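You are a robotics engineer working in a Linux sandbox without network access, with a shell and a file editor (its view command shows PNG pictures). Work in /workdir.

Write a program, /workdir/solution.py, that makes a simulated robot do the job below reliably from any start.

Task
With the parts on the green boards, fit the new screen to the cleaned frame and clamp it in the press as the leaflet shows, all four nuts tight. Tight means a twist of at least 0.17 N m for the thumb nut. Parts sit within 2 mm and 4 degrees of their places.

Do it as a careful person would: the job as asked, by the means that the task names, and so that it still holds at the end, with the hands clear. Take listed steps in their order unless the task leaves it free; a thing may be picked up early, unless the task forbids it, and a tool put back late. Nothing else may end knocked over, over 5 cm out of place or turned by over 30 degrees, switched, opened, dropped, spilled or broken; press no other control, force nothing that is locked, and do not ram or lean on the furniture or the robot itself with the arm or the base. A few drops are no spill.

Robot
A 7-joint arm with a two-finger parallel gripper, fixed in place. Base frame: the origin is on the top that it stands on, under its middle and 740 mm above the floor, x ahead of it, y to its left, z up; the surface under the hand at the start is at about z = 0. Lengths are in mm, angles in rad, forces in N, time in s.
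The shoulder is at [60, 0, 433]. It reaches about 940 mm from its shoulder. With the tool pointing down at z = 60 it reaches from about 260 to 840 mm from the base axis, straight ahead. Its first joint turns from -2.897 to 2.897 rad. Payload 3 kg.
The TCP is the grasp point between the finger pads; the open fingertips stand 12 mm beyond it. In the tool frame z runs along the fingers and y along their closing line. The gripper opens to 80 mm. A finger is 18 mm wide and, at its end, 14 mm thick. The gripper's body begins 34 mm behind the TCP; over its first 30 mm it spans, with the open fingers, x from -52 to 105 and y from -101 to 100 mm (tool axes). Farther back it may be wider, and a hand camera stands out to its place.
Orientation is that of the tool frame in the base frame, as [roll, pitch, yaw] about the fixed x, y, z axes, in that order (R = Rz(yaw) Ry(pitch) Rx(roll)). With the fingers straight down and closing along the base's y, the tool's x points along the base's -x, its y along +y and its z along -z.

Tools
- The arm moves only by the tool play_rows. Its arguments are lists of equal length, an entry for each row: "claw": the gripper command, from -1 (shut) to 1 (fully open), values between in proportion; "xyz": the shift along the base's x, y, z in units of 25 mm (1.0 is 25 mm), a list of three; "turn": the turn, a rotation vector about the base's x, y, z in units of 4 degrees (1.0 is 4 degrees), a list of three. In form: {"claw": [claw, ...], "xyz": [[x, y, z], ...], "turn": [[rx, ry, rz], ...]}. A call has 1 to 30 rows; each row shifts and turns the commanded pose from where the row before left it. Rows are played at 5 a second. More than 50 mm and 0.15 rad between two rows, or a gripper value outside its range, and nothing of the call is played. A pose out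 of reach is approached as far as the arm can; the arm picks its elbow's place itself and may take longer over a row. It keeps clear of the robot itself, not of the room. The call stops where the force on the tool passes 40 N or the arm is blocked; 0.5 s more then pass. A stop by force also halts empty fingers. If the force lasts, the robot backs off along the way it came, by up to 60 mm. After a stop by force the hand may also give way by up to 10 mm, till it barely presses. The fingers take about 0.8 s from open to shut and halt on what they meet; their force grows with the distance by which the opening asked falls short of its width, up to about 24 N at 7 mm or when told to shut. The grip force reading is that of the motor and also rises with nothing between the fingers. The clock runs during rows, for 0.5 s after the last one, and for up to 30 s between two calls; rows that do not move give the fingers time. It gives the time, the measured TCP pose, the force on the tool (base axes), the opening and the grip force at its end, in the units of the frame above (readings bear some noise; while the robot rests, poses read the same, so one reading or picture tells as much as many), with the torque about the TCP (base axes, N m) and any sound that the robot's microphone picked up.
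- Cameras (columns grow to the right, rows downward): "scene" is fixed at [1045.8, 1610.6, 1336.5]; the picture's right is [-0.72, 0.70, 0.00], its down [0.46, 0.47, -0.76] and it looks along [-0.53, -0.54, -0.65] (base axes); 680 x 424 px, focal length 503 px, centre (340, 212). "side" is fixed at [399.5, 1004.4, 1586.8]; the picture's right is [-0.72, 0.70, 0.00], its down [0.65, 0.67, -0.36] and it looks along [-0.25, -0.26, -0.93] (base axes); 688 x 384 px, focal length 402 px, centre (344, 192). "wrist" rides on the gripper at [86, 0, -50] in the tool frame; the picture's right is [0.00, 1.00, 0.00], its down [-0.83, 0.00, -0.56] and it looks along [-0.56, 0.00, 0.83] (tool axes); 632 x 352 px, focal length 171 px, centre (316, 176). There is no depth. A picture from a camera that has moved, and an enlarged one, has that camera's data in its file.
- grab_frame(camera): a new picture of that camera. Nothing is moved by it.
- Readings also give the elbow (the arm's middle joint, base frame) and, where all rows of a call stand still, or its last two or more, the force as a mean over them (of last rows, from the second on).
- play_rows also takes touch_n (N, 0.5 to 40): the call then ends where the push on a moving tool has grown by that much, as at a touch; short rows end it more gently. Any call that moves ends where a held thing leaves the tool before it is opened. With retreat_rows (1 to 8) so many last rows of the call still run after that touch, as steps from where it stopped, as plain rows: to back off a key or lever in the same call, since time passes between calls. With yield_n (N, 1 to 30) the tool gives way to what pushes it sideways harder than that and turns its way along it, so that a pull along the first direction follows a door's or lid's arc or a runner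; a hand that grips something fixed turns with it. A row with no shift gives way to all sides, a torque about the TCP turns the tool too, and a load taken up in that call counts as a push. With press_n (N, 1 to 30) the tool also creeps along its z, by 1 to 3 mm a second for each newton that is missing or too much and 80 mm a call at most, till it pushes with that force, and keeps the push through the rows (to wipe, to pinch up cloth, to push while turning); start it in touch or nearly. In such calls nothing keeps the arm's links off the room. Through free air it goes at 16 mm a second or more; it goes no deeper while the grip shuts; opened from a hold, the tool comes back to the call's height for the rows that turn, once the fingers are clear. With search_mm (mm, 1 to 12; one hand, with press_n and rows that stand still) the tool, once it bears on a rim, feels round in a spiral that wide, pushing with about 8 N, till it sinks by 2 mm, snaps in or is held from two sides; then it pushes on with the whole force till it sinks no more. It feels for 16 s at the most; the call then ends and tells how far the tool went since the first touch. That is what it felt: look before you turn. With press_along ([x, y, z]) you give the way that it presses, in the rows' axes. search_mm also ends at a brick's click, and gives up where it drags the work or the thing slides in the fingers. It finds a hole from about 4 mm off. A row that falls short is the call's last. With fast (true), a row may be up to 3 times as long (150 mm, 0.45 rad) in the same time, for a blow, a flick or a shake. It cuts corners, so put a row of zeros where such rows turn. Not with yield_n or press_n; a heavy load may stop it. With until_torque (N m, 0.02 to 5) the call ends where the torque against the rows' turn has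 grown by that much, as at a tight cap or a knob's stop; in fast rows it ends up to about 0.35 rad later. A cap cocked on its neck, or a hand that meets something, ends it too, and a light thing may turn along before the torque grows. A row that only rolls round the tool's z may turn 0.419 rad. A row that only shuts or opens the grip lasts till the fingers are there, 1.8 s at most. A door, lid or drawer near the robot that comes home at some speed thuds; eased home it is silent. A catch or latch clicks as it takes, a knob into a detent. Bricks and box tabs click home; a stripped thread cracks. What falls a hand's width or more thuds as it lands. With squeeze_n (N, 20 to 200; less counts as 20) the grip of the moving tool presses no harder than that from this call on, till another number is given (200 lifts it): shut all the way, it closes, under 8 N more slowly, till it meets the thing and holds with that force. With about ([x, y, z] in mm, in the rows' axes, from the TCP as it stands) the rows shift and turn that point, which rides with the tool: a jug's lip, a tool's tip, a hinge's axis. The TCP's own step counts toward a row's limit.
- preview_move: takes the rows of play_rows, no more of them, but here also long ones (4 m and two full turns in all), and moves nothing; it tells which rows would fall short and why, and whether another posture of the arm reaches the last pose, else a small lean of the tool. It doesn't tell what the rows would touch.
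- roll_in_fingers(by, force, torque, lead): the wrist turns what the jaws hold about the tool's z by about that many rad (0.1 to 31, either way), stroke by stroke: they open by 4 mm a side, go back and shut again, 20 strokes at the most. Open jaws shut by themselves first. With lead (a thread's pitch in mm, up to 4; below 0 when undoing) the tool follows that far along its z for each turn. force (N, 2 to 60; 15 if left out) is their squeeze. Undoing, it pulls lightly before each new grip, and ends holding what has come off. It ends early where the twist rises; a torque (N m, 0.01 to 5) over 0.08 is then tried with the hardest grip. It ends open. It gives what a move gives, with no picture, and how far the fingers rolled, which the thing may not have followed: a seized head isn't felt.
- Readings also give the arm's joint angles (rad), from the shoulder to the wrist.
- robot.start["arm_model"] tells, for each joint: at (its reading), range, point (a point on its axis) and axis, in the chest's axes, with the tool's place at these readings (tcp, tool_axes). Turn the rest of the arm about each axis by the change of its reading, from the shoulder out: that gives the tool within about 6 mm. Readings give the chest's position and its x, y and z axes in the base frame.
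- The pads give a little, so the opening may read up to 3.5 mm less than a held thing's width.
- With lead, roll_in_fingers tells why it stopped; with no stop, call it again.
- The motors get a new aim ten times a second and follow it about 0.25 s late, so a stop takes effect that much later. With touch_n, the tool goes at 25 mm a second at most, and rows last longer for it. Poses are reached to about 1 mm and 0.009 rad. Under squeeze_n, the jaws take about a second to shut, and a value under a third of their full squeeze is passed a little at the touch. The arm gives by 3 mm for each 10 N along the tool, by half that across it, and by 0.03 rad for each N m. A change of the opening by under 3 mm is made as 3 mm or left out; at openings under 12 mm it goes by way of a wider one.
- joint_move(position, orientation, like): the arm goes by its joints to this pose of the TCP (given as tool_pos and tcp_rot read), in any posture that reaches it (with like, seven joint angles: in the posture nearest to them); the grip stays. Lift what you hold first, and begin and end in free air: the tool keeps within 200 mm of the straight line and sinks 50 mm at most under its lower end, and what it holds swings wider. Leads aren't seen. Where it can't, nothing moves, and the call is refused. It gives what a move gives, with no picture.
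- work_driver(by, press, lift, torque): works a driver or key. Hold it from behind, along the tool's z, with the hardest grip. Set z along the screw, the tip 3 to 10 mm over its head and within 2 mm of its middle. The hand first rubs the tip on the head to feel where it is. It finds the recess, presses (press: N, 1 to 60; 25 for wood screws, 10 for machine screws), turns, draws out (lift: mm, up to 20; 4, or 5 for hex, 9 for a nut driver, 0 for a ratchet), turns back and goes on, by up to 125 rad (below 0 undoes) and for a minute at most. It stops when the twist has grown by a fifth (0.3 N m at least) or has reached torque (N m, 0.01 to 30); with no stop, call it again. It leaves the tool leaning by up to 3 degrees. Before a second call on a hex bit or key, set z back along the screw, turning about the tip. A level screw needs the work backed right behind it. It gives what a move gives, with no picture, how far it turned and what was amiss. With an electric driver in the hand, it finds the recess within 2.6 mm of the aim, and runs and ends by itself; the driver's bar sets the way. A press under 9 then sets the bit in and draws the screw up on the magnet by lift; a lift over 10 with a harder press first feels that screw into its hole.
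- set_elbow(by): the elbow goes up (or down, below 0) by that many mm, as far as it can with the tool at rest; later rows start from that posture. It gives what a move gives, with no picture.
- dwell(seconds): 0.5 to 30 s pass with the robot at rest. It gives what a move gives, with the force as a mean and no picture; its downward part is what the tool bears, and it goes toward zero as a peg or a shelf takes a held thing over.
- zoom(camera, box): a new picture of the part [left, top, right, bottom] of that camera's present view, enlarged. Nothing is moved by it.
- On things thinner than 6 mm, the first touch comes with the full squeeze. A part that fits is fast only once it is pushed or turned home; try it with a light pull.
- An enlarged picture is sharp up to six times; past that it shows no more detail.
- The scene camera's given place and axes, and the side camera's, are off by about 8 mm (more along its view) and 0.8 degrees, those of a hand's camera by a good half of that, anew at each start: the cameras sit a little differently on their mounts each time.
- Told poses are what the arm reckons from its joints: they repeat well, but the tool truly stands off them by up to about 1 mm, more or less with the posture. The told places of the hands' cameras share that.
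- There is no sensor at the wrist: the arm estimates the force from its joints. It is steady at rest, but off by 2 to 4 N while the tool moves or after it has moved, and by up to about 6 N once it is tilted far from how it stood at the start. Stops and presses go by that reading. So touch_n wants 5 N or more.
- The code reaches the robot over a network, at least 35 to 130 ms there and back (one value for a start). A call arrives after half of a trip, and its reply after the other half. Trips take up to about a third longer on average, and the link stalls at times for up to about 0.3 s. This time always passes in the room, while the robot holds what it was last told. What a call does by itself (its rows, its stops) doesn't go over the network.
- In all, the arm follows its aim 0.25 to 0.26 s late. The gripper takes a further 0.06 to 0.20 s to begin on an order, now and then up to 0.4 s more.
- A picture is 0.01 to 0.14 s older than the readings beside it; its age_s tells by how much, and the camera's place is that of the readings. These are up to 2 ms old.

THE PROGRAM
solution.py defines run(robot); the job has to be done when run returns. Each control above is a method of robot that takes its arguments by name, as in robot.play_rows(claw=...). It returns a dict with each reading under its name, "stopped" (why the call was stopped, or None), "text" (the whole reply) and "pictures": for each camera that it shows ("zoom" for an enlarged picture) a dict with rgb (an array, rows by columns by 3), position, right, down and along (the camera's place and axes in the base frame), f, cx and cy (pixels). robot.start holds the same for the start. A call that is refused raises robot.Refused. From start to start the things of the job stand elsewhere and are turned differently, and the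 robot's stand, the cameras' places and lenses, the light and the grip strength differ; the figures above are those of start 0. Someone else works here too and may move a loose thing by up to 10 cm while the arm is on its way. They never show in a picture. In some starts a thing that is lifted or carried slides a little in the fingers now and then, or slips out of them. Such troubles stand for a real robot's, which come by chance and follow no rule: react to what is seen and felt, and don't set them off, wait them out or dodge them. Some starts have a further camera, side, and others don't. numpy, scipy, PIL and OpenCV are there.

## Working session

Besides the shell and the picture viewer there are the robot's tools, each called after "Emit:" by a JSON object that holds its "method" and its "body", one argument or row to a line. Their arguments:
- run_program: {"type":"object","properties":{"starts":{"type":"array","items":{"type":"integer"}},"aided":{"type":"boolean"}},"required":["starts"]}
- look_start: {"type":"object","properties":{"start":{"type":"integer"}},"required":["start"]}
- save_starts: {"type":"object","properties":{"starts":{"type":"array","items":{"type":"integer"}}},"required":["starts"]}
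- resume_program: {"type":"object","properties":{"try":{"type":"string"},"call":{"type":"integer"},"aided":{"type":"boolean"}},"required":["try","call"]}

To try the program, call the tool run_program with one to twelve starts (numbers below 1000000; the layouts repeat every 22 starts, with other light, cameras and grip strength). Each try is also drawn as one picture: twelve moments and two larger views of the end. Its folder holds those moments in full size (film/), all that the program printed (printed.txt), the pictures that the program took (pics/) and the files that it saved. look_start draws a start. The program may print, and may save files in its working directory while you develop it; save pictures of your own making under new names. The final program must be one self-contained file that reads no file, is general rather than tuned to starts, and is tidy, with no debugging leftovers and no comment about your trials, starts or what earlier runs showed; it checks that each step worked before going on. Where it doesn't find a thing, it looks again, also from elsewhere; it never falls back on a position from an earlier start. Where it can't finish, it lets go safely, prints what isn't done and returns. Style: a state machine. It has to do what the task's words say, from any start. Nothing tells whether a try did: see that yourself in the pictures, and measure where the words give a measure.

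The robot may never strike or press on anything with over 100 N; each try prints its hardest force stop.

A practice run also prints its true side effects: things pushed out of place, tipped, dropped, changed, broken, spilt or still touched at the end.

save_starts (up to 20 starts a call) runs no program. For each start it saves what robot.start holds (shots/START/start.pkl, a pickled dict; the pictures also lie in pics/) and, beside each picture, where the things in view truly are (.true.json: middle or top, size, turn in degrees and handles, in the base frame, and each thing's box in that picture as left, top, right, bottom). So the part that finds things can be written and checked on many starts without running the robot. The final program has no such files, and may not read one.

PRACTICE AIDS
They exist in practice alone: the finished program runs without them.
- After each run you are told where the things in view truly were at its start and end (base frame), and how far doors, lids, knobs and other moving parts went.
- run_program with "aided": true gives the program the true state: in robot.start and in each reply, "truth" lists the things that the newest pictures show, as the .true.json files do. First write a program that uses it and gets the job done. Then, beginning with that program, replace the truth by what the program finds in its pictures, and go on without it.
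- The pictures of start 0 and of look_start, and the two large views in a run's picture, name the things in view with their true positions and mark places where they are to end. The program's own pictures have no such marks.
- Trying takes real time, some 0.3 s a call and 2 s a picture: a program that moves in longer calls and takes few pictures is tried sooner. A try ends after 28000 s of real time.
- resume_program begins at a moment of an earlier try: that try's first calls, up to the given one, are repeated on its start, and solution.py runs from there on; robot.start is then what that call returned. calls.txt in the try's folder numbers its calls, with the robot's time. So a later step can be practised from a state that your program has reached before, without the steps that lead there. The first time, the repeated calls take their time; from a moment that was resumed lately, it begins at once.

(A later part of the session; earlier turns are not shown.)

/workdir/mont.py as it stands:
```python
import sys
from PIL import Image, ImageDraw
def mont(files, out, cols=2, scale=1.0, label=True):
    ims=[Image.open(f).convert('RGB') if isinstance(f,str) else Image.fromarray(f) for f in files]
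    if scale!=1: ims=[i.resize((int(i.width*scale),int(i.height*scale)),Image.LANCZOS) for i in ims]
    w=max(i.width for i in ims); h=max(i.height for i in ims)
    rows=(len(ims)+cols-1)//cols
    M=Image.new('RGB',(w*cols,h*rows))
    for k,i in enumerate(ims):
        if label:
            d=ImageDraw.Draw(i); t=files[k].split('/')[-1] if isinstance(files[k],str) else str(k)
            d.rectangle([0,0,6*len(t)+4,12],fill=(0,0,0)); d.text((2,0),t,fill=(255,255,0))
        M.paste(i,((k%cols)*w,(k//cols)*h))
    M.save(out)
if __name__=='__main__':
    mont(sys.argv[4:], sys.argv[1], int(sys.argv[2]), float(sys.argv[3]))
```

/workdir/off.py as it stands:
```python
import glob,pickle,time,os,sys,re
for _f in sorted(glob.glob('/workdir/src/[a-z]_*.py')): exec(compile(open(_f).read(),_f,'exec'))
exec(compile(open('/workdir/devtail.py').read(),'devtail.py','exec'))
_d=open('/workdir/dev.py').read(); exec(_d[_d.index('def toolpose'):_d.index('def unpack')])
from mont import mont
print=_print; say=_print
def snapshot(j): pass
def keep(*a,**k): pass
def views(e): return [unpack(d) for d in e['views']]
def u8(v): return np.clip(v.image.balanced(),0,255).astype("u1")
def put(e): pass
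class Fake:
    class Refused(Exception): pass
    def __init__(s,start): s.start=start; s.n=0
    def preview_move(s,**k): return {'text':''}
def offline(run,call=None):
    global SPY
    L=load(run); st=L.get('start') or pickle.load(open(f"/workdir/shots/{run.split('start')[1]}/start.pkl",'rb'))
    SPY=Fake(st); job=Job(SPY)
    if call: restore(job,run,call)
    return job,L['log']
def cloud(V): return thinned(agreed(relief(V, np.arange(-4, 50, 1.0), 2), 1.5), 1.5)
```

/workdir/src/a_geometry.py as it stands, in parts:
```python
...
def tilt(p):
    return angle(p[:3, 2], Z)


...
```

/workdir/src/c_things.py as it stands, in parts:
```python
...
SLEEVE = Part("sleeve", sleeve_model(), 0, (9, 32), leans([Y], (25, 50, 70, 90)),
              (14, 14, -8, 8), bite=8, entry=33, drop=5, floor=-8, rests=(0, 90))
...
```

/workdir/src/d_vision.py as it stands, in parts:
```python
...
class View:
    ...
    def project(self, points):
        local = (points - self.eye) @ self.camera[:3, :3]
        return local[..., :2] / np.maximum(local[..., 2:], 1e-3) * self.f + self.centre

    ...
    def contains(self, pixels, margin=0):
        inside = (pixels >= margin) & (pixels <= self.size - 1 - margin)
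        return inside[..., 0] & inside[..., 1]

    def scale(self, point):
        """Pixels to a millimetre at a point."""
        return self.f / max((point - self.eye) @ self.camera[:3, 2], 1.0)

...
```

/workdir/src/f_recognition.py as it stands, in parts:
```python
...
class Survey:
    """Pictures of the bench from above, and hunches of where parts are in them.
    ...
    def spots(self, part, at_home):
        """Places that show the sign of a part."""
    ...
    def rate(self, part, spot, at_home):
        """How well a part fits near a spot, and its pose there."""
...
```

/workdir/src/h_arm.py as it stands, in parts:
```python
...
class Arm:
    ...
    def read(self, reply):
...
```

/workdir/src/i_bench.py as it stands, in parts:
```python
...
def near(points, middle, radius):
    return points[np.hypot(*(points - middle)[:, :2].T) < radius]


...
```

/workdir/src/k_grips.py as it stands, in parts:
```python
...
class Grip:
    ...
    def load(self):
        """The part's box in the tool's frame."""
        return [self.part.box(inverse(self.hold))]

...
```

```bash
cd /workdir && W=200 ./S 031_start0 100 760 | grep -v -E 'DRY|STEP' | head -120
```

```text
 106 L4   examine end stop [486.6 236.3   8.5] -> [487.2 237.8   9.4] tilt 0 belief 0.82 T[-0.2,-0.8,-0.4] t0 y0
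 106 L5   plan end stop cost 0.1 w 50 gap 4 [-0.0  0.0 13.5] lean 0 0
 107 L5   leads end stop [0.94, 0.64, 0.4, 0.39, 0.38, 0.37, 0.35]
 114 L5   examine end stop [451.6 -68.1  10.7] -> [450.5 -62.3  13.3] tilt 90 belief 0.53 T[,0.5,-0.7,-0.3] t90 y-19
 114 L6   plan end stop cost 17.4 w 50 gap 4 [-13.4   0.0   9.1] lean 30 10
 115 L6     spot [-47.1 217.1 -12.3] tilt 50
 120 L6     pre [ 0.2 -0.5  0.1] belief 0.45 T[,0.3,-0.2,-0.3] t90 y-7
 123 L7     at [-0.0  0.7  0.1] [ 0.5 -0.9  0.4]
 124 L7     shut 49.2 [ 0.0  0.7 -0.2] [ 0.9 -1.2  1.1]
 130 L7     down [-0.1  0.1 -0.1] [ 1.3 -1.6  0.7]
 140 L7   examine end stop [414.0 304.6   7.0] -> [414.2 304.3   7.2] tilt 50 belief 0.65 T[-0.2,-0.3,-0.2] t50 y0
 140 L8   plan end stop cost 2.8 w 50 gap 4 [-1.2  0.0 12.7] lean 43 7
 141 L8   leads frame [0.75, 0.67, 0.45, 0.44, 0.42, 0.41, 0.38]
 148 L8   examine frame [679.7 451.7  12.9] -> [679.8 448.9  18.4] tilt 0 belief 0.76 T[,0.2,,0.1,-1.4] t0 y-179
 148 L9   plan frame cost 1.3 w 60 gap 4 [-0.0  0.0 13.2] lean 0 0
 149 L9   leads fingerprint reader [0.59, 0.49, 0.39, 0.36, 0.34, 0.3, 0.27]
 157 L9   examine fingerprint reader [257.4  97.5   1.5] -> [257.8  98.1   2.0] tilt 0 belief 0.65 T[,0.2,-0.1,-0.0] t0 y0
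 157 L10  plan fingerprint reader cost 4.3 w 11 gap 4 [ 0.0  0.3 12.1] lean 8 8
 158 L10  leads earpiece [0.39, 0.34, 0.23, 0.21, 0.21, 0.2, 0.2]
 166 L10  examine earpiece [363.4  93.1  12.5] -> [363.9  92.7  15.8] tilt 0 belief 0.82 T[,0.1,,0.3,-0.8] t0 y0
 166 L11  plan earpiece cost 1.9 w 7 gap 4 [-0.0 -0.0 11.7] lean 0 0
 167 L11  leads selfie camera [1.06, 0.4, 0.29, 0.25, 0.24, 0.23, 0.22]
 174 L11  examine selfie camera [398.9 127.7  15.8] -> [399.1 128.1  14.9] tilt 0 belief 0.55 T[-0.1,-0.1,,0.1] t0 y0
 174 L12  plan selfie camera cost 1.7 w 9 gap 4 [-2.0  0.0 11.6] lean 0 0
 175 L12  leads screen [1.08, 0.49, 0.42, 0.39, 0.35, 0.35, 0.35]
 182 L12  examine screen [731.7 389.7  14.0] -> [729.1 389.0  15.3] tilt 0 belief 0.72 T[,0.9,,1.0,-1.3] t0 y179
 182 L13  plan screen cost 2.2 w 57 gap 2 [ 0.0  0.0 11.7] lean 0 0
 183 L13  leads pad [1.35, 0.44, 0.38, 0.36, 0.26, 0.19, 0.18]
 190 L13  examine pad [534.6  -6.1  12.2] -> [535.2  -4.5  15.9] tilt 0 belief 0.88 T[-0.2,-0.5,,1.1] t0 y0
 190 L14  plan pad cost 7.1 w 52 gap 4 [20.0 -0.0 10.7] lean 0 0
 191 L14  leads sleeve [1.22, 1.21, 1.21, 1.18, 0.91, 0.9, 0.87]
 198 L14  examine sleeve [608.8  43.9   9.9] -> [609.3  43.7   8.7] tilt 0 belief 0.52 T[-0.3,-0.7,-0.7] t0 y0
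 198 L15  plan sleeve cost 0.0 w 14 gap 4 [-0.0  0.0 12.0] lean 0 0
 199 L15  leads sleeve [1.21, 1.21, 1.18, 0.91, 0.9, 0.87, 0.86]
 206 L15  examine sleeve [477.4 143.2   9.9] -> [478.1 143.7   8.7] tilt 0 belief 0.44 T[-0.1,,0.3,-0.7] t0 y0
 213 L16  examine sleeve [478.1 143.7   8.7] -> [477.7 143.8   8.5] tilt 0 belief 0.76 T[,0.3,,0.2,-0.5] t0 y0
 213 L17  plan sleeve cost 0.0 w 14 gap 4 [-0.0 -0.0 12.0] lean 0 0
 214 L17  leads sleeve [1.21, 1.18, 0.91, 0.9, 0.87, 0.86, 0.84]
 221 L17  examine sleeve [614.8 104.5   9.9] -> [614.6 104.1   9.0] tilt 0 belief 0.62 T[,0.4,-0.1,-1.0] t0 y0
 221 L18  plan sleeve cost 0.1 w 14 gap 4 [ 0.0 -0.0 12.0] lean 0 0
 222 L18  leads sleeve [1.18, 0.91, 0.9, 0.87, 0.86, 0.84, 0.83]
 229 L18  examine sleeve [526.6 278.1   9.1] -> [527.5 278.1   8.1] tilt 0 belief 0.75 T[,0.5,-0.1,-0.1] t0 y0
 229 L19  plan sleeve cost 0.0 w 14 gap 4 [ 0.0 -0.0 12.0] lean 0 0
 237 L19  examine plate [482.4 457.7  15.0] -> [482.9 457.7  15.1] tilt 0 belief 0.61 T[0.1,0.3,0.9] t0 y0
 237 L20  plan plate cost 0.0 w 22 gap 4 [-0.0 -0.0 11.2] lean 0 0
 238 L20  leads thumb nut [1.38, 1.36, 1.2, 0.9, 0.88, 0.86, 0.84]
 245 L20  examine thumb nut [771.4 155.0   8.2] -> [770.6 155.4   8.8] tilt 0 belief 0.50 T[,1.4,-0.4,-0.8] t0 y0
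 245 L21  plan thumb nut cost 0.0 w 24.5 gap 4 [-0.0  0.0 10.5] lean 0 0
 246 L21  leads thumb nut [1.36, 1.2, 0.9, 0.88, 0.86, 0.84, 0.75]
 253 L21  examine thumb nut [719.8 109.9   7.0] -> [719.0 110.2   8.4] tilt 0 belief 0.43 T[,1.0,-0.2,-0.4] t0 y0
 260 L22  examine thumb nut [719.0 110.2   8.4] -> [719.6 110.0   8.2] tilt 0 belief 0.56 T[,0.4,-0.0,-0.2] t0 y0
 260 L23  plan thumb nut cost 0.0 w 24.5 gap 4 [-0.0  0.0 10.5] lean 0 0
 261 L23  leads thumb nut [1.2, 0.9, 0.88, 0.86, 0.84, 0.75, 0.67]
 268 L23  examine thumb nut [538.6 345.9   7.0] -> [540.4 344.7   7.6] tilt 0 belief 0.42 T[-0.4,,1.3,,0.4] t0 y0
 275 L24  examine thumb nut [540.4 344.7   7.6] -> [539.4 346.4   8.4] tilt 0 belief 0.50 T[,0.6,-0.4,-0.4] t0 y0
 275 L25  plan thumb nut cost 0.0 w 24.5 gap 4 [-0.0 -0.0 10.5] lean 0 0
 276 L25  leads thumb nut [0.9, 0.88, 0.86, 0.84, 0.75, 0.67, 0.56]
 283 L25  examine thumb nut [489.8 225.4  11.8] -> [492.2 234.8   5.4] tilt 90 belief 0.31 T[-55.2,-54.8,,,6.6] t90 y0
 290 L26  examine thumb nut [492.2 234.8   5.4] -> [483.6 224.6   6.6] tilt 90 belief 0.20 T[-46.6,-44.6,,,5.4] t90 y0
 290 L27  leads thumb nut [0.88, 0.86, 0.84, 0.75, 0.67, 0.56, 0.48]
 297 L27  examine thumb nut [488.6 249.1  10.6] -> [486.5 247.9   7.2] tilt 90 belief 0.15 T[-49.5,-67.9,,,4.8] t90 y0
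 316 L29  around [489.8 225.4   0.0] 9
 316 L29  leads thumb nut [1.22, 1.12, 0.98, 0.9, 0.86, 0.86, 0.85]
 324 L29  examine thumb nut [490.1 225.1  12.9] -> [492.7 225.5   5.6] tilt 90 belief 0.21 T[-55.7,-45.5,,,6.4] t90 y0
 324 L30  leads thumb nut [1.12, 0.98, 0.9, 0.86, 0.86, 0.85, 0.84]
 331 L30  examine thumb nut [488.1 249.4  10.6] -> [491.7 248.1   4.7] tilt 90 belief 0.22 T[-54.7,-68.1,,,7.3] t90 y0
 331 L31  leads thumb nut [0.98, 0.9, 0.86, 0.86, 0.85, 0.84, 0.75]
 338 L31  examine thumb nut [417.8 313.7   8.2] -> [422.7 313.5  -4.4] tilt 91 belief 0.23 T[117.3,,32.5,,12.4] t0 y0
 356 L33  around [488.6 249.1   0.0] 9
 356 L33  leads thumb nut [1.18, 1.15, 1.07, 1.03, 0.92, 0.9, 0.86]
 364 L33  examine thumb nut [485.0 250.4  10.6] -> [491.7 248.2   5.9] tilt 92 belief 0.20 T[-54.7,-68.2,,,6.1] t90 y0
 364 L34  leads thumb nut [1.15, 1.07, 1.03, 0.92, 0.9, 0.86, 0.86]
 371 L34  examine thumb nut [489.8 226.7  14.1] -> [492.2 225.5   5.4] tilt 90 belief 0.24 T[-55.2,-45.5,,,6.6] t90 y0
 378 L35  examine thumb nut [492.2 225.5   5.4] -> [488.5 224.4  12.1] tilt 92 belief 0.18 T[-51.5,-44.4,,-0.1] t90 y0
 378 L36  leads thumb nut [1.03, 0.92, 0.9, 0.86, 0.85, 0.84, 0.78]
 385 L36  examine thumb nut [417.4 293.4  11.8] -> [419.1 299.4  10.9] tilt 90 belief 0.14 T[,,17.9,-119.4,,,,1.1] t90 y0
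 419 L38  survey 16
 419 L38  leads thumb nut [1.01, 0.99, 0.96, 0.96, 0.92, 0.86, 0.85]
 426 L38  examine thumb nut [491.0 227.9  10.6] -> [492.3 225.4   6.1] tilt 90 belief 0.24 T[-55.3,-45.4,,,5.9] t90 y0
 433 L39  examine thumb nut [492.3 225.4   6.1] -> [488.4 224.9  11.4] tilt 90 belief 0.12 T[-51.4,-44.9,,,0.6] t90 y0
 433 L40  leads thumb nut [0.99, 0.96, 0.96, 0.92, 0.86, 0.85, 0.84]
 440 L40  examine thumb nut [489.0 249.9   8.2] -> [486.7 249.9  13.5] tilt 90 belief 0.21 T[-49.7,-69.9,,-1.5] t90 y0
 440 L41  leads thumb nut [0.96, 0.96, 0.92, 0.86, 0.85, 0.84, 0.78]
 447 L41  examine thumb nut [419.0 295.1   7.0] -> [422.8 307.0  -5.2] tilt 91 belief 0.21 T[117.2,,39.0,,13.2] t0 y0
 447 L42  leads thumb nut [0.96, 0.92, 0.86, 0.85, 0.84, 0.78, 0.75]
 454 L42  examine thumb nut [419.8 314.7   7.0] -> [415.5 317.6   7.2] tilt 58 belief 0.20 T[124.5,,28.4,,,0.8] t0 y0
 454 L43  leads thumb nut [0.86, 0.85, 0.84, 0.78, 0.75, 0.74, 0.67]
 461 L43  examine thumb nut [449.8 -65.8  14.1] -> [449.8 -77.5   4.6] tilt 50 belief 0.03 T[-12.8,257.5,,,7.4] t90 y0
 479 L45  around [490.1 225.1   0.0] 9
 479 L45  leads thumb nut [1.18, 1.11, 0.95, 0.9, 0.87, 0.86, 0.85]
 486 L45  examine thumb nut [490.5 226.8  14.1] -> [492.6 225.5   5.8] tilt 90 belief 0.24 T[-55.6,-45.5,,,6.2] t90 y0
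 493 L46  examine thumb nut [492.6 225.5   5.8] -> [488.4 224.2  12.0] tilt 90 belief 0.20 T[-51.4,-44.2,,-0.0] t90 y0
 493 L47  leads thumb nut [1.11, 0.95, 0.9, 0.87, 0.86, 0.85, 0.84]
 500 L47  examine thumb nut [488.5 247.5   7.0] -> [486.7 250.7  13.8] tilt 91 belief 0.23 T[-49.7,-70.7,,-1.8] t90 y0
 531 L48  >> Trouble: there is no clear way
 531 L48    in state locate
 531 L48  leads thumb nut [0.95, 0.9, 0.87, 0.86, 0.85, 0.84, 0.78]
 538 L48  examine thumb nut [418.5 316.4   7.0] -> [422.1 312.2  -2.4] tilt 90 belief 0.20 T[117.9,,33.8,,10.4] t0 y0
 538 L49  leads thumb nut [0.9, 0.87, 0.86, 0.85, 0.84, 0.78, 0.75]
 545 L49  examine thumb nut [418.5 292.7  10.6] -> [421.8 291.5   9.5] tilt 90 belief 0.19 T[,,15.2,-111.5,,,,2.5] t90 y0
 563 L51  around [488.1 249.4   0.0] 9
 563 L51  leads thumb nut [1.14, 1.13, 1.02, 0.91, 0.87, 0.86, 0.85]
 570 L51  examine thumb nut [490.1 225.7  12.9] -> [492.9 225.2   5.3] tilt 90 belief 0.22 T[-55.9,-45.2,,,6.7] t90 y0
 570 L52  leads thumb nut [1.13, 1.02, 0.91, 0.87, 0.86, 0.85, 0.84]
 577 L52  examine thumb nut [484.9 250.6  11.8] -> [491.3 248.7   5.5] tilt 90 belief 0.17 T[-54.3,-68.7,,,6.5] t90 y0
 577 L53  leads thumb nut [1.02, 0.91, 0.87, 0.86, 0.85, 0.84, 0.79]
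 584 L53  examine thumb nut [418.5 293.7  10.6] -> [415.6 304.3   7.0] tilt 60 belief 0.16 T[,,21.4,-124.3,,,,5.0] t90 y0
 602 L55  around [417.8 313.7   0.0] 9
 602 L55  leads thumb nut [1.18, 1.17, 0.98, 0.98, 0.95, 0.91, 0.87]
 609 L55  examine thumb nut [415.8 315.8   8.2] -> [418.9 313.9  -5.3] tilt 88 belief 0.21 T[121.1,,32.1,,13.3] t0 y0
 609 L56  leads thumb nut [1.17, 0.98, 0.98, 0.95, 0.87, 0.87, 0.86]
 616 L56  examine thumb nut [418.1 293.3  11.8] -> [415.2 303.7   7.4] tilt 61 belief 0.18 T[,,21.8,-123.7,,,,4.6] t90 y0
 616 L57  leads thumb nut [0.98, 0.98, 0.95, 0.87, 0.87, 0.86, 0.85]
 623 L57  examine thumb nut [489.8 224.8  10.6] -> [492.2 227.6   5.5] tilt 91 belief 0.23 T[-55.2,-47.6,,,6.5] t90 y0
 630 L58  examine thumb nut [492.2 227.6   5.5] -> [488.4 224.1  11.3] tilt 90 belief 0.17 T[-51.4,-44.1,,,0.7] t90 y0
 663 L60  survey 16
 663 L60  leads thumb nut [1.01, 1.0, 0.98, 0.95, 0.89, 0.88, 0.87]
 670 L60  examine thumb nut [489.0 246.5  11.8] -> [491.4 248.5   5.3] tilt 90 belief 0.24 T[-54.4,-68.5,,,6.7] t90 y0
 677 L61  examine thumb nut [491.4 248.5   5.3] -> [486.8 250.7  12.9] tilt 90 belief 0.26 T[-49.8,-70.7,,-0.9] t90 y0
 677 L62  leads thumb nut [1.0, 0.95, 0.89, 0.88, 0.87, 0.87, 0.86]
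```

```bash
cd /workdir && cat src/d_vision.py src/e_fitting.py; cat truthtab.py | head -30; cat crop.py
```

```text
# ----------------------------------------------------------------------------------------------
# Pictures: projection, colours, heights from several views, and the fitting of models.
# ----------------------------------------------------------------------------------------------

class Image:
    """The pixels of a picture, and the gains that balance its white."""

    def __init__(self, rgb, white):
        self.rgb, self.white = np.asarray(rgb, "u1"), np.float32(white)

    def balanced(self):
        return cv2.transform(np.float32(self.rgb), np.diag(1 / self.white))

    @functools.lru_cache(maxsize=15)
    def blurred(self, level):
        return cv2.GaussianBlur(self.balanced(), (0, 0), 2 ** (level / 2))


class View:
    """A picture with the pose of the camera, and of the tool that carried it."""

    def __init__(self, picture, camera, tool, white):
        self.image = Image(picture["rgb"], white)
        self.size = np.array(self.image.rgb.shape[1::-1])
        self.f = picture["f"]
        self.centre = np.array([picture["cx"], picture["cy"]]) - 0.5
        self.camera, self.tool = camera, tool

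    @property
    def eye(self):
        return self.camera[:3, 3]

    def within(self, frame):
        """The same picture, with its camera told in another frame."""
        other = copy.copy(self)
        other.camera = inverse(frame) @ self.camera
        return other

    def project(self, points):
        local = (points - self.eye) @ self.camera[:3, :3]
        return local[..., :2] / np.maximum(local[..., 2:], 1e-3) * self.f + self.centre

    def rays(self, pixels):
        flat = (pixels - self.centre) / self.f
        return np.concatenate([flat, np.ones_like(flat[..., :1])], -1) @ self.camera[:3, :3].T

    def at_height(self, pixels, z):
        rays = self.rays(pixels)
        return self.eye + rays * ((z - self.eye[2]) / np.minimum(rays[..., 2], -1e-3))[..., None]

    def contains(self, pixels, margin=0):
        inside = (pixels >= margin) & (pixels <= self.size - 1 - margin)
        return inside[..., 0] & inside[..., 1]

    def scale(self, point):
        """Pixels to a millimetre at a point."""
        return self.f / max((point - self.eye) @ self.camera[:3, 2], 1.0)

    def sample(self, pixels, sigma=0.7):
        image = self.image.blurred(min(max(round(2 * np.log2(sigma)), -1), 7))
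        return cv2.remap(image, pixels.astype("f4"), None, cv2.INTER_LINEAR, borderMode=cv2.BORDER_REPLICATE)

    def homography(self, z):
        """From a level plane at height z to the picture."""
        lens = np.array([[self.f, 0, self.centre[0]], [0, self.f, self.centre[1]], [0, 0, 1]])
        return lens @ self.camera[:3, :3].T @ np.c_[X, Y, z * Z - self.eye]


def likeness(image, colour):
    """How well, from 0 to 1, the pixels of a white-balanced picture pass for a colour."""
    def above(values, low, high):
        return np.clip((values - low) / (high - low), 0, 1)

    hue, saturation, value = np.moveaxis(cv2.cvtColor(np.float32(image), cv2.COLOR_RGB2HSV), -1, 0)
    if colour in (DARK, GLASS, NOT_GLASS):
        dark = above(value, 120, 80) * above(saturation * value, 40, 25)
        glass = np.maximum(dark, above(abs(hue - 220), 35, 25) * above(saturation, 0.15, 0.25))
        return {DARK: dark, GLASS: glass, NOT_GLASS: 1 - glass}[colour]
    if colour == GREY:
        return above(saturation, 0.45, 0.3)
    if colour == PALE:
        return above(value, 55, 95) * above(saturation, 0.28, 0.18)
    middle, width = {YELLOW: (48, 11), ORANGE: (24, 7), RED: (0, 10), GREEN: (150, 18), BLUE: (210, 15)}[colour]
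    vivid = above(saturation, 0.2, 0.3) if colour == GREEN else above(saturation, 0.28, 0.42)
    return above(abs(wrap(hue - middle)), width + 6, width) * vivid * above(value, 25, 45)


def white_of(picture):
    """The gains that turn the bench's white into a grey of 200."""
    pixels = picture["rgb"].reshape(-1, 3).astype(float)
    light = pixels.min(1)
    low, high = np.percentile(light, (85, 97))
    return np.median(pixels[(light >= low) & (light <= high)], 0) / 200


def relief(views, heights, shrink):
    """Points on the edges that the views agree on, found by sweeping a level plane."""
    size = tuple(views[0].size // shrink)
    small = np.array([[1, 0, 0.5 - shrink / 2], [0, 1, 0.5 - shrink / 2], [0, 0, shrink]])
    details = []
    for view in views:
        image = np.log(cv2.resize(view.image.balanced(), size, interpolation=cv2.INTER_AREA) + 20)
        details.append(cv2.GaussianBlur(image, (0, 0), 0.7) - cv2.GaussianBlur(image, (0, 0), 1.6))

    def window(image):
        return cv2.blur(cv2.transform(image, np.ones((1, 3), "f4")), (5, 5))

    points = []
    for view, detail in zip(views, details):
        energy = window(detail * detail)
        sharp = cv2.transform(detail * detail, np.ones((1, 3), "f4"))
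        floor = max(4 * np.median(sharp), 1e-4)
        rows, columns = np.nonzero((sharp > floor) & (energy > floor))
        gaps = [np.linalg.norm(other.eye - view.eye) for other in views]
        others = np.argsort(gaps)[1:6]
        score = np.empty((len(heights), len(rows)), "f4")
        for i, z in enumerate(heights):
            back, agreement = np.linalg.inv(small @ view.homography(z)), []
            for k in others:
                warped = cv2.warpPerspective(details[k], small @ views[k].homography(z) @ back, size,
                                             flags=cv2.INTER_LINEAR | cv2.WARP_INVERSE_MAP)
                both = (energy + window(warped * warped))[rows, columns]
                agreement.append(2 * window(warped * detail)[rows, columns] / both)
            score[i] = np.sort(agreement, 0)[-2:].mean(0)
        best = score.argmax(0)
        apart = abs(np.arange(len(heights))[:, None] - best) > 3
        sure = (score.max(0) > 0.75) & (score.max(0) > np.where(apart, score, -1).max(0) + 0.15)
        sure &= best < len(heights) - 1
        pixels = (np.c_[columns, rows][sure] + 0.5) * shrink - 0.5
        points.append(view.at_height(pixels, heights[best[sure]]))
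    return points


def shade(image):
    """The picture on a scale on which a shadow counts for less than a change of colour."""
    return np.log(image + 40) @ np.float32(2.5 * np.eye(3) - 0.5)


def match_edges(view, edges, reach):
    """Looks across each edge sample, reach mm either way, for an edge in the picture.

    Gives the samples that are in the picture, the normals of the planes through the eye that
    hold the edges found, and how clear those edges are (0 to 1).
    """
    pixels = view.project(edges[:, POINT])
    inside = view.contains(pixels, 4)
    edges, pixels = edges[inside], pixels[inside]
    points = edges[:, POINT]
    if not len(points):
        return points, points, np.zeros(0)
    tangent = unit(view.project(points + 0.01 * edges[:, TANGENT]) - pixels)
    normal = tangent[:, ::-1] * (1, -1)
    outward = view.project(points + 0.01 * edges[:, OUTWARD]) - pixels
    normal *= np.where((outward * normal).sum(1) < 0, -1, 1)[:, None]
    span = max(reach * view.scale(points.mean(0)), 1.5)
    step = max(span / 10, 0.5)
    offsets = step * np.arange(-round(span / step) - 2, round(span / step) + 3)
    line = pixels[:, None] + offsets[:, None] * normal[:, None]
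    left, middle, right = (view.sample(line + 2 * k * step * tangent[:, None], 0.8 * step) for k in (-1, 0, 1))
    profile = (left + middle + right) / 3
    slope = profile[:, :-2] - profile[:, 2:]
    steepness = np.linalg.norm(slope, axis=2) * np.where(edges[:, CONTRAST, None] * slope.sum(2) < 0, -1, 1)
    peak = steepness[:, 1:-1] >= np.maximum(np.maximum(steepness[:, :-2], steepness[:, 2:]), 0)
    strength = peak * np.linalg.norm(shade(profile[:, 1:-3]) - shade(profile[:, 3:-1]), axis=2)
    rows, best = np.arange(len(points)), (np.sqrt(strength) * (1 - 0.6 * (offsets[2:-2] / span) ** 2)).argmax(1)
    before, top, after = (steepness[rows, best + i] for i in range(3))
    found = offsets[best + 2] + step * np.clip(0.5 * (before - after) / np.minimum(before - 2 * top + after, -1e-6), -1, 1)
    noise = 0.03 + np.linalg.norm(shade(left[rows, best + 2]) - shade(right[rows, best + 2]), axis=1) / 2
    clarity = strength[rows, best] ** 2 / (strength[rows, best] ** 2 + noise ** 2)
    depth = -((pixels - view.centre) * normal).sum(1) - found
    return points, unit(np.c_[normal, depth / view.f]) @ view.camera[:3, :3].T, clarity


def edge_equations(view, model, reach, boxes=()):
    """The model's edge samples, their planes, their distances from those, and weights."""
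    points, planes, clarity = match_edges(view, model.seen_from(view.eye, boxes)[0], reach)
    errors = ((points - view.eye) * planes).sum(1)
    tolerance = max(reach / 2, 0.8 / view.scale(points.mean(0))) if len(points) else 1.0
    return points, planes, errors, clarity / (1 + (errors / tolerance) ** 2) ** 2


def lever(points, planes, about):
    """How the distances from the planes change with a step of the points about a place."""
    return np.c_[planes, np.cross(points - about, planes)]


def fit(model, start, views, reaches, leeway=(30, 30, 30, 1, 1, 1), boxes=()):
    """Fits a model to pictures. Leeway is how far, in mm and rad, it is likely to be from start.

    Gives the pose and the share of its edges that the pictures bear out.
    """
    where, spring = start, np.diag(1 / np.array(leeway, float) ** 2)
    for reach in reaches:
        matrix, pull, weights = np.zeros((6, 6)), np.zeros(6), []
        placed = model.at(where)
        for view in views:
            points, planes, errors, weight = edge_equations(view, placed, reach, boxes)
            change = lever(points, planes, where[:3, 3])
            matrix += change.T @ (change * weight[:, None]) / reach ** 2
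            pull -= change.T @ (weight * errors) / reach ** 2
            weights.extend(weight)
        damping = np.diag([0.1, 0.1, 0.1, 10, 10, 10])
        where = moved(where, np.linalg.solve(matrix + spring + damping, pull + spring @ difference(start, where)))
    return where, np.sum(weights) / max(len(weights), 10)


def feature_maps(view, points, step, colours):
    """Edge directions and colours of a picture, at a level grid of points."""
    pixels = view.project(points)
    image = view.sample(pixels, 0.5 * step * view.scale(points.mean((0, 1))))
    shades, thirds = shade(image), np.full(3, 1 / 3, "f4")
    slope = (cv2.Sobel(shades, -1, 1, 0) + 1j * cv2.Sobel(shades, -1, 0, 1)) / 8
    either, signed = slope ** 2 @ thirds, slope @ thirds
    either, signed = either / (abs(either) + 0.03 ** 2), signed / (abs(signed) + 0.03)
    maps = [either.real, either.imag, signed.real, signed.imag] + [likeness(image, c) for c in colours]
    inside = view.contains(pixels)
    return [cv2.GaussianBlur(np.float32(m * inside), (0, 0), 0.7) for m in maps]


def search(model, views, frame, turns, spans, step, count=4):
    """The best poses of a model, with their scores, among the given turns and all shifts of up
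    to spans along the axes of a frame whose z points to the cameras' side."""
    colours = np.unique(model.skin[model.skin[:, COLOUR] >= 0, COLOUR])
    nx, ny, nz = (int(np.ceil(span / step)) for span in spans)
    rim = int(1.3 * np.linalg.norm(model.edges[:, POINT], axis=1).max() / step) + 2
    cells = [step * np.arange(-n - rim, n + rim + 1) for n in (nx, ny)]
    heights = step * np.arange(-nz, nz + 1)
    windows = []
    for view in views:
        maps = np.array([feature_maps(view, place(frame, grid(*cells, z)), step, colours) for z in heights])
        windows.append(np.lib.stride_tricks.sliding_window_view(maps, (2 * ny + 1, 2 * nx + 1), (2, 3)))
    results = []
    for turned in turns:
        placed, total = model.at(turned), 0
        for view, window in zip(views, windows):
            eye = place(inverse(frame), view.eye)

            def flat(points):
                return (eye + (points - eye) * eye[2] / (eye[2] - points[:, 2:]))[:, :2] / step

            edges, skin = (rows[::len(rows) // 70 + 1] for rows in placed.seen_from(eye))
            spots = flat(edges[:, POINT])
            normal = unit(flat(edges[:, POINT] + 0.01 * edges[:, TANGENT]) - spots) @ (-1j, 1)
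            normal *= np.sign((((flat(edges[:, POINT] + 0.01 * edges[:, OUTWARD]) - spots) @ (1, 1j)) / normal).real)
            signed = edges[:, CONTRAST] != 0
            wanted = np.where(signed, -edges[:, CONTRAST] * normal, normal ** 2) / max(len(edges), 1)
            channels = np.r_[2 * signed, 2 * signed + 1, 4 + np.searchsorted(colours, skin[:, COLOUR])]
            weights = np.r_[wanted.real, wanted.imag, np.full(len(skin), 0.5 / max(len(skin), 1))]
            columns, rows = np.clip(np.round(np.r_[spots, spots, flat(skin[:, POINT])]), -rim, rim).astype(int).T + rim
            total = total + np.einsum("s,hsyx->hyx", np.float32(weights), window[:, channels, rows, columns])
        k, j, i = np.unravel_index(total.argmax(), total.shape)
        results.append((total.max() / len(views), frame @ shift((i - nx) * step, (j - ny) * step, heights[k]) @ turned))
    best = []
    for score, where in sorted(results, key=lambda result: -result[0]):
        apart = (difference(where, other) for _, other in best)
        if len(best) < count and all(np.linalg.norm(d[:3]) > 4 * step or np.linalg.norm(d[3:]) > 0.35 for d in apart):
            best.append((score, where))
    return best
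import pickle,json,glob,numpy as np
def truth(i):
    T={}
    fs=glob.glob(f'runs/00[59]_start{i}/log.pkl')
    for f in fs:
        for t in pickle.load(open(f,'rb'))['truth']: T[(t['name'],tuple(t['centre']))]=t
    for f in glob.glob(f'shots/{i}/pics/*.true.json'):
        j=json.load(open(f)); j=j['things'] if isinstance(j,dict) else j
        for t in j: T[(t['name'],tuple(t['centre']))]=t
    return list(T.values())
if __name__=='__main__':
  ALL={}
  for i in range(20):
    T=truth(i); ALL[i]=T
    pad=[t for t in T if 'pad' in t['name']][0]; yaw=round(pad['yaw']/45)*45
    f=np.array([np.cos(np.radians(yaw)),np.sin(np.radians(yaw)),0]); u=np.array([-f[1],f[0],0])
    c=np.array(pad['centre'])*[1,1,0]-f*88+u*180
    s=f'{i} h{yaw+90} c({c[0]:.0f},{c[1]:.0f}):'
    for t in sorted(T,key=lambda t:t['name']):
        d=np.array(t['centre'])-c; n=t['name'].split()[-1][:3]
        if n in('pad','ear','cam'): continue
        s+=f" {n}({d@u:.0f},{-d@f:.0f}"+(f",z{d[2]:.0f}" if n in('sto','rea') or d[2]>9 and n in('nut','sle') else '')+(f",T{t['tilt']}" if t['tilt']>1 else '')+')'
    print(s)
  pickle.dump(ALL,open('truth_all.pkl','wb'))
exec(open('off.py').read())
# crop.py run:idx[:view] ... ; R=radius mm ; M=1 draws the model
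ims=[]; R=float(os.environ.get('R',16))
for a in sys.argv[1:]:
    a=a.split(':'); e=load(a[0])['log'][int(a[1])]; part=PN.get(e['tag'].split(' ',1)[-1])
    w=load(a[0])['log'][int(a[3])]['where'] if len(a)>3 else e['where']
    for v in (views(e) if len(a)<3 or a[2]=='' else [views(e)[int(a[2])]]):
        c=v.project(w[:3,3]); r=R*v.scale(w[:3,3]); k=130/r
        M=np.array([[k,0,130-k*c[0]],[0,k,130-k*c[1]]]); im=cv2.warpAffine(u8(v),M,(260,260),flags=cv2.INTER_CUBIC)
        if os.environ.get('M') and part:
            for u in v.project(part.model.at(w).seen_from(v.eye)[0][:,POINT]): cv2.circle(im,tuple(int(x) for x in (M@np.r_[u,1])*16),12,(255,0,255),-1,cv2.LINE_AA,4)
        cv2.putText(im,f"{a[1]} {e['tag']}",(3,14),0,.45,(255,0,255),1); ims.append(im)
mont(ims,'v/a.png',int(os.environ.get('C',5)),1,label=False)
```

```bash
cd /workdir && cat > t.py <<'EOF'
exec(open('off.py').read())
ims=[]
for run in sys.argv[1:]:
    L=load(run,('survey',)); e=[x for x in L['log'] if x['tag']=='survey'][0]; V=views(e)
    R=[s for s in L['snaps'] if 'sleeve' in s['ranked'][0]][0]['ranked'][0]['sleeve']
    T=[t for t in L['truth'] if 'sleeve' in t['name']]
    n=0
    for i,(s,w) in enumerate(R):
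        d=min(np.linalg.norm((t['centre']-w[:3,3])[:2]) for t in T)
        if i>=14 and d>8: continue
        v=sorted([v for v in V if v.contains(v.project(w[:3,3]),5)],key=lambda v:np.linalg.norm(v.eye-w[:3,3]))[0]
        c=v.project(w[:3,3]); r=30*v.scale(w[:3,3]); k=80/r
        M=np.array([[k,0,80-k*c[0]],[0,k,80-k*c[1]]]); im=cv2.warpAffine(u8(v),M,(160,160),flags=cv2.INTER_CUBIC)
        cv2.putText(im,f"{i} {s:.2f} z{w[2,3]:.0f} t{tilt(w):.0f}"+(' T' if d<8 else ''),(3,14),0,.45,(255,0,255),1); ims.append(im); n+=1
    ims+=[np.zeros((160,160,3),'u1')]*(-n%9)
mont(ims,'v/a.png',9,1,label=False)
EOF
python3 t.py 031_start8 031_start9 031_start6
```

```text
(no output)
```

View /workdir/v/a.png

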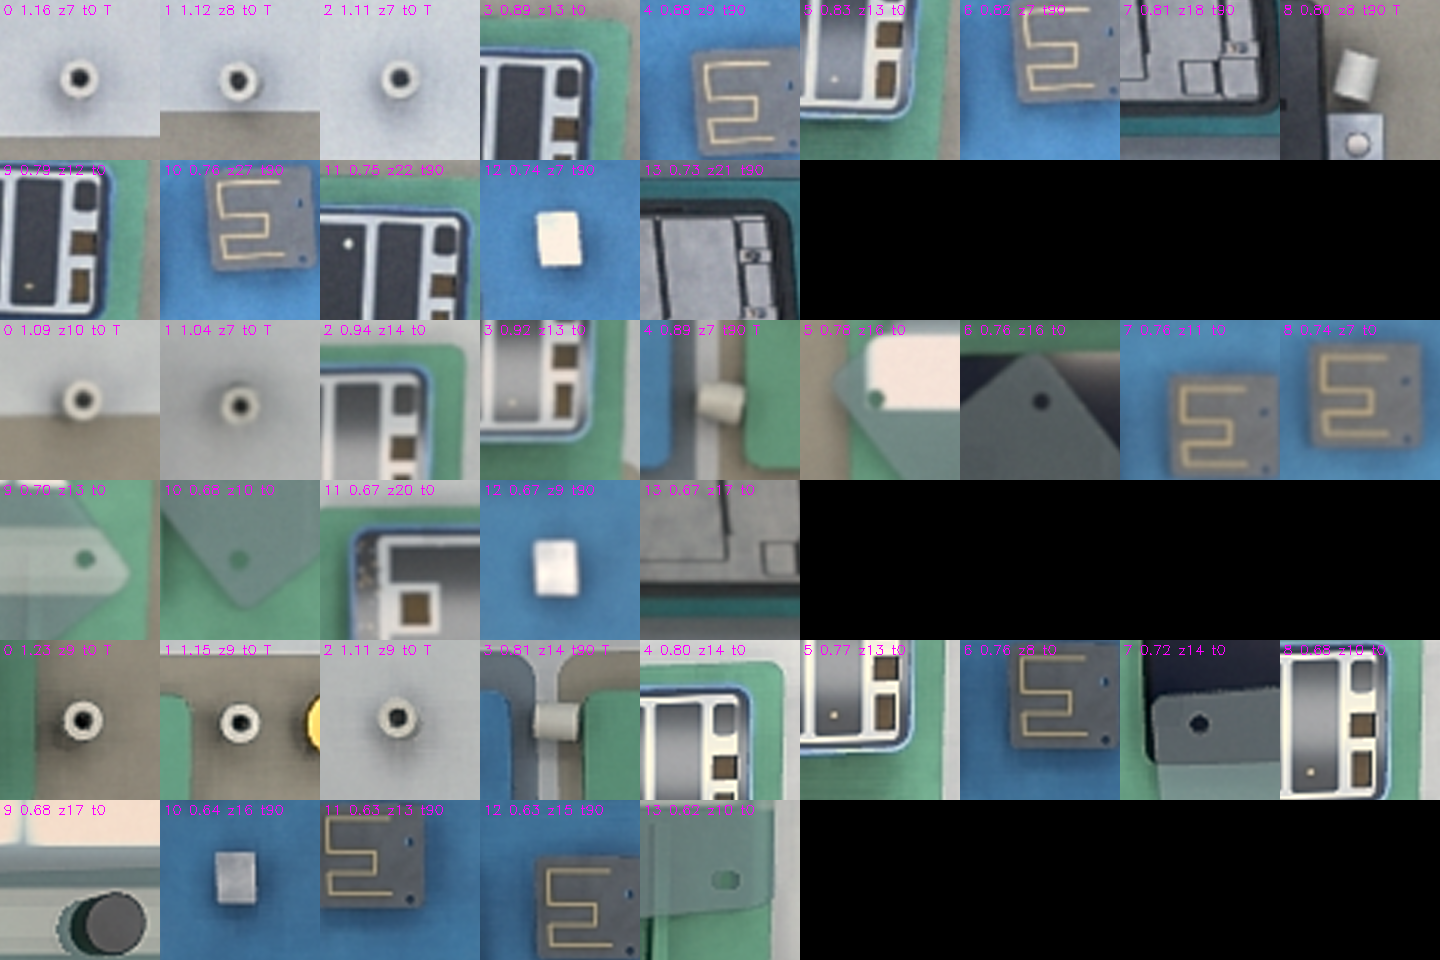

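```bash
cd /workdir && cat > t2.py <<'EOF'
exec(open('off.py').read())
L=load('031_start9',('survey',)); ims=[]; p=np.array([526,-153,8.])
for e in [x for x in L['log'] if x['tag']=='survey'][:2]:
    V=views(e)
    for v in sorted([v for v in V if v.contains(v.project(p),5)],key=lambda v:np.linalg.norm(v.eye-p))[:6]:
        c=v.project(p); r=70*v.scale(p); k=120/r
        M=np.array([[k,0,120-k*c[0]],[0,k,120-k*c[1]]]); im=cv2.warpAffine(u8(v),M,(240,240),flags=cv2.INTER_CUBIC); ims.append(im)
    ims+=[np.zeros((240,240,3),'u1')]*(-len(ims)%6)
    S=Survey(V,*e['args']); C=np.vstack(S.clouds); n=near(C,p,12); print(len(n),np.sort(n[:,2]))
    sp=np.array(list(S.spots(SLEEVE,False))); d=np.hypot(*(sp-p)[:,:2].T); print(len(sp),d.argmin(),d.min(), S.rate(SLEEVE,p,False)[0])
mont(ims,'v/a.png',6,1,label=False)
EOF
python3 t2.py
```

```text
30 [16.0 16.0 16.0 16.0 16.0 16.0 16.0 16.0 16.0 16.0 16.0 16.0 16.0 16.0 16.0 16.0 16.0 16.0 16.0 16.0 16.0 16.0 16.0 16.0 16.0 16.0 16.0 16.0 18.0 18.0]
150 21 99.58401894759704 1.0532576
38 [-4.0 -4.0  0.0  0.0  0.0 16.0 16.0 16.0 16.0 16.0 16.0 16.0 16.0 16.0 16.0 16.0 16.0 16.0 16.0 16.0 16.0 16.0 16.0 16.0 18.0 18.0 18.0 18.0 18.0 18.0 18.0 18.0 18.0 18.0 18.0 18.0 18.0 18.0]
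150 122 78.4224859704116 1.042991
```

View /workdir/v/a.png

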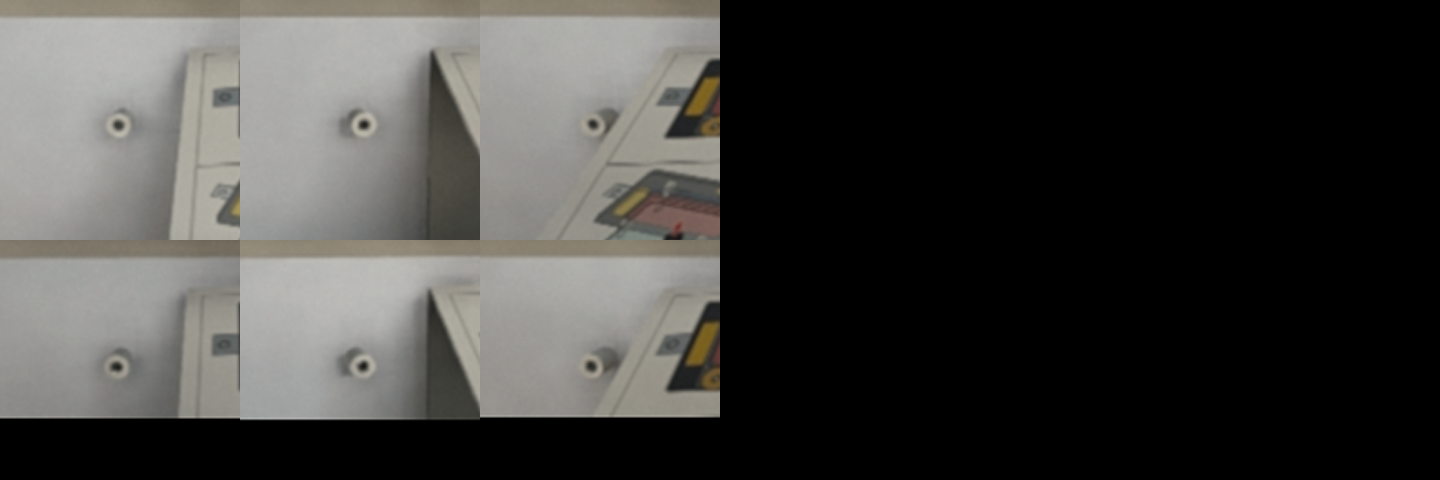

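```bash
cd /workdir && ls runs | tr '\n' ' '; du -sh runs sets; cat mkset.py; df -h . | tail -1
```

```text
002_start0 003_start0 004_start0 005_start0 005_start1 005_start10 005_start11 005_start2 005_start3 005_start4 005_start5 005_start6 005_start7 005_start8 005_start9 006_start7 007_start7 008_start7 009_start12 009_start13 009_start14 009_start15 009_start16 009_start17 009_start18 009_start19 010_start0 011_start0 012_start0 012_start4 013_start15 014_start11 014_start13 014_start18 014_start19 014_start4 014_start6 014_start7 014_start9 015_start5 016_start5 017_start5 018_start5 019_start5 020_start5 021_start5 022_start5 023_start12 023_start17 023_start2 023_start5 024_start2 024_start5 025_start12 025_start17 025_start2 025_start5 026_start17 026_start2 026_start5 027_start5 028_start5 029_start5 030_start0 030_start1 030_start11 030_start12 030_start16 030_start17 030_start18 030_start2 030_start4 030_start6 030_start7 030_start9 031_start0 031_start1 031_start10 031_start11 031_start16 031_start17 031_start18 031_start4 031_start6 031_start7 031_start8 031_start9 5.6G	runs
499M	sets
exec(open('off.py').read())
# collects close looks / in-hand pictures of the given runs into sets/
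for run in sys.argv[1:]:
    try: L=load(run)['log']
    except Exception as ex: continue
    out=[]
    for i,e in enumerate(L):
        if e['tag'].split(' ')[0] in ('look','hand') and e.get('truth') and e['tag'].split(' ',1)[-1] in PN and 'where' in e: out.append(dict(e,run=run,i=i))
    if out: pickle.dump(out,open(f'sets/{run}.pkl','wb'))
/dev/vda        252G  7.9G   74G  10% /
```

```bash
cd /workdir && cat > mksurv.py <<'EOF'
exec(open('off.py').read())
os.makedirs('surv',exist_ok=True)
for run in sorted(os.listdir('runs')):
    if run[:3] in ('002','003','004') or os.path.exists(f'surv/{run}.pkl'): continue
    try: L=load(run,('survey',))
    except Exception as ex: continue
    E=[x for x in L['log'] if x['tag']=='survey' and 'args' in x]
    if not E: continue
    e=E[0]; key=int(run.split('start')[1])
    if run[:3] not in ('031',) and (glob.glob(f'runs/031_start{key}') or glob.glob(f'surv/*_start{key}.pkl')): continue
    S=Survey(views(e),*e['args'])
    pickle.dump(dict(e=e,clouds=S.clouds,truth=L['truth']),open(f'surv/{run}.pkl','wb')); print(run,len(e['views']),flush=True)
EOF
time python3 mksurv.py
```

```text
Traceback (most recent call last):
  File "/workdir/mksurv.py", line 7, in <module>
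    E=[x for x in L['log'] if x['tag']=='survey' and 'args' in x]
                              ~^^^^^^^
KeyError: 'tag'

real	0m0.717s
user	0m0.858s
sys	0m0.048s
```

```bash
cd /workdir && sed -i "s/x\['tag'\]=='survey'/isinstance(x,dict) and x.get('tag')=='survey'/" mksurv.py && time python3 mksurv.py; python3 - <<'EOF'
import pickle
for r in ('005_start3','009_start13','014_start13'):
    L=pickle.load(open(f'/workdir/runs/{r}/log.pkl','rb')); print(r,L.keys(),len(L['log']),[ (list(e.keys()) if isinstance(e,dict) else type(e)) for e in L['log'][:2]])
EOF
```

```text
024_start2 15
024_start5 16
025_start12 16
031_start0 16
031_start1 16
031_start10 16
031_start11 16
031_start16 16
031_start17 16
031_start18 16
031_start4 16
031_start6 16
031_start7 16
031_start8 16
031_start9 15
005_start3 dict_keys(['log', 'truth']) 3 [['pic', 'pose'], ['pic', 'pose']]
009_start13 dict_keys(['log', 'truth']) 23 [['pic', 'pose', 'tag'], ['pic', 'pose', 'tag']]
014_start13 dict_keys(['log', 'calls', 'truth']) 19 [['tag', 'views', 'low', 'tall', 'press'], ['tag', 'views', 'press', 'mount']]
real	2m15.570s
user	2m10.368s
sys	0m4.097s
```

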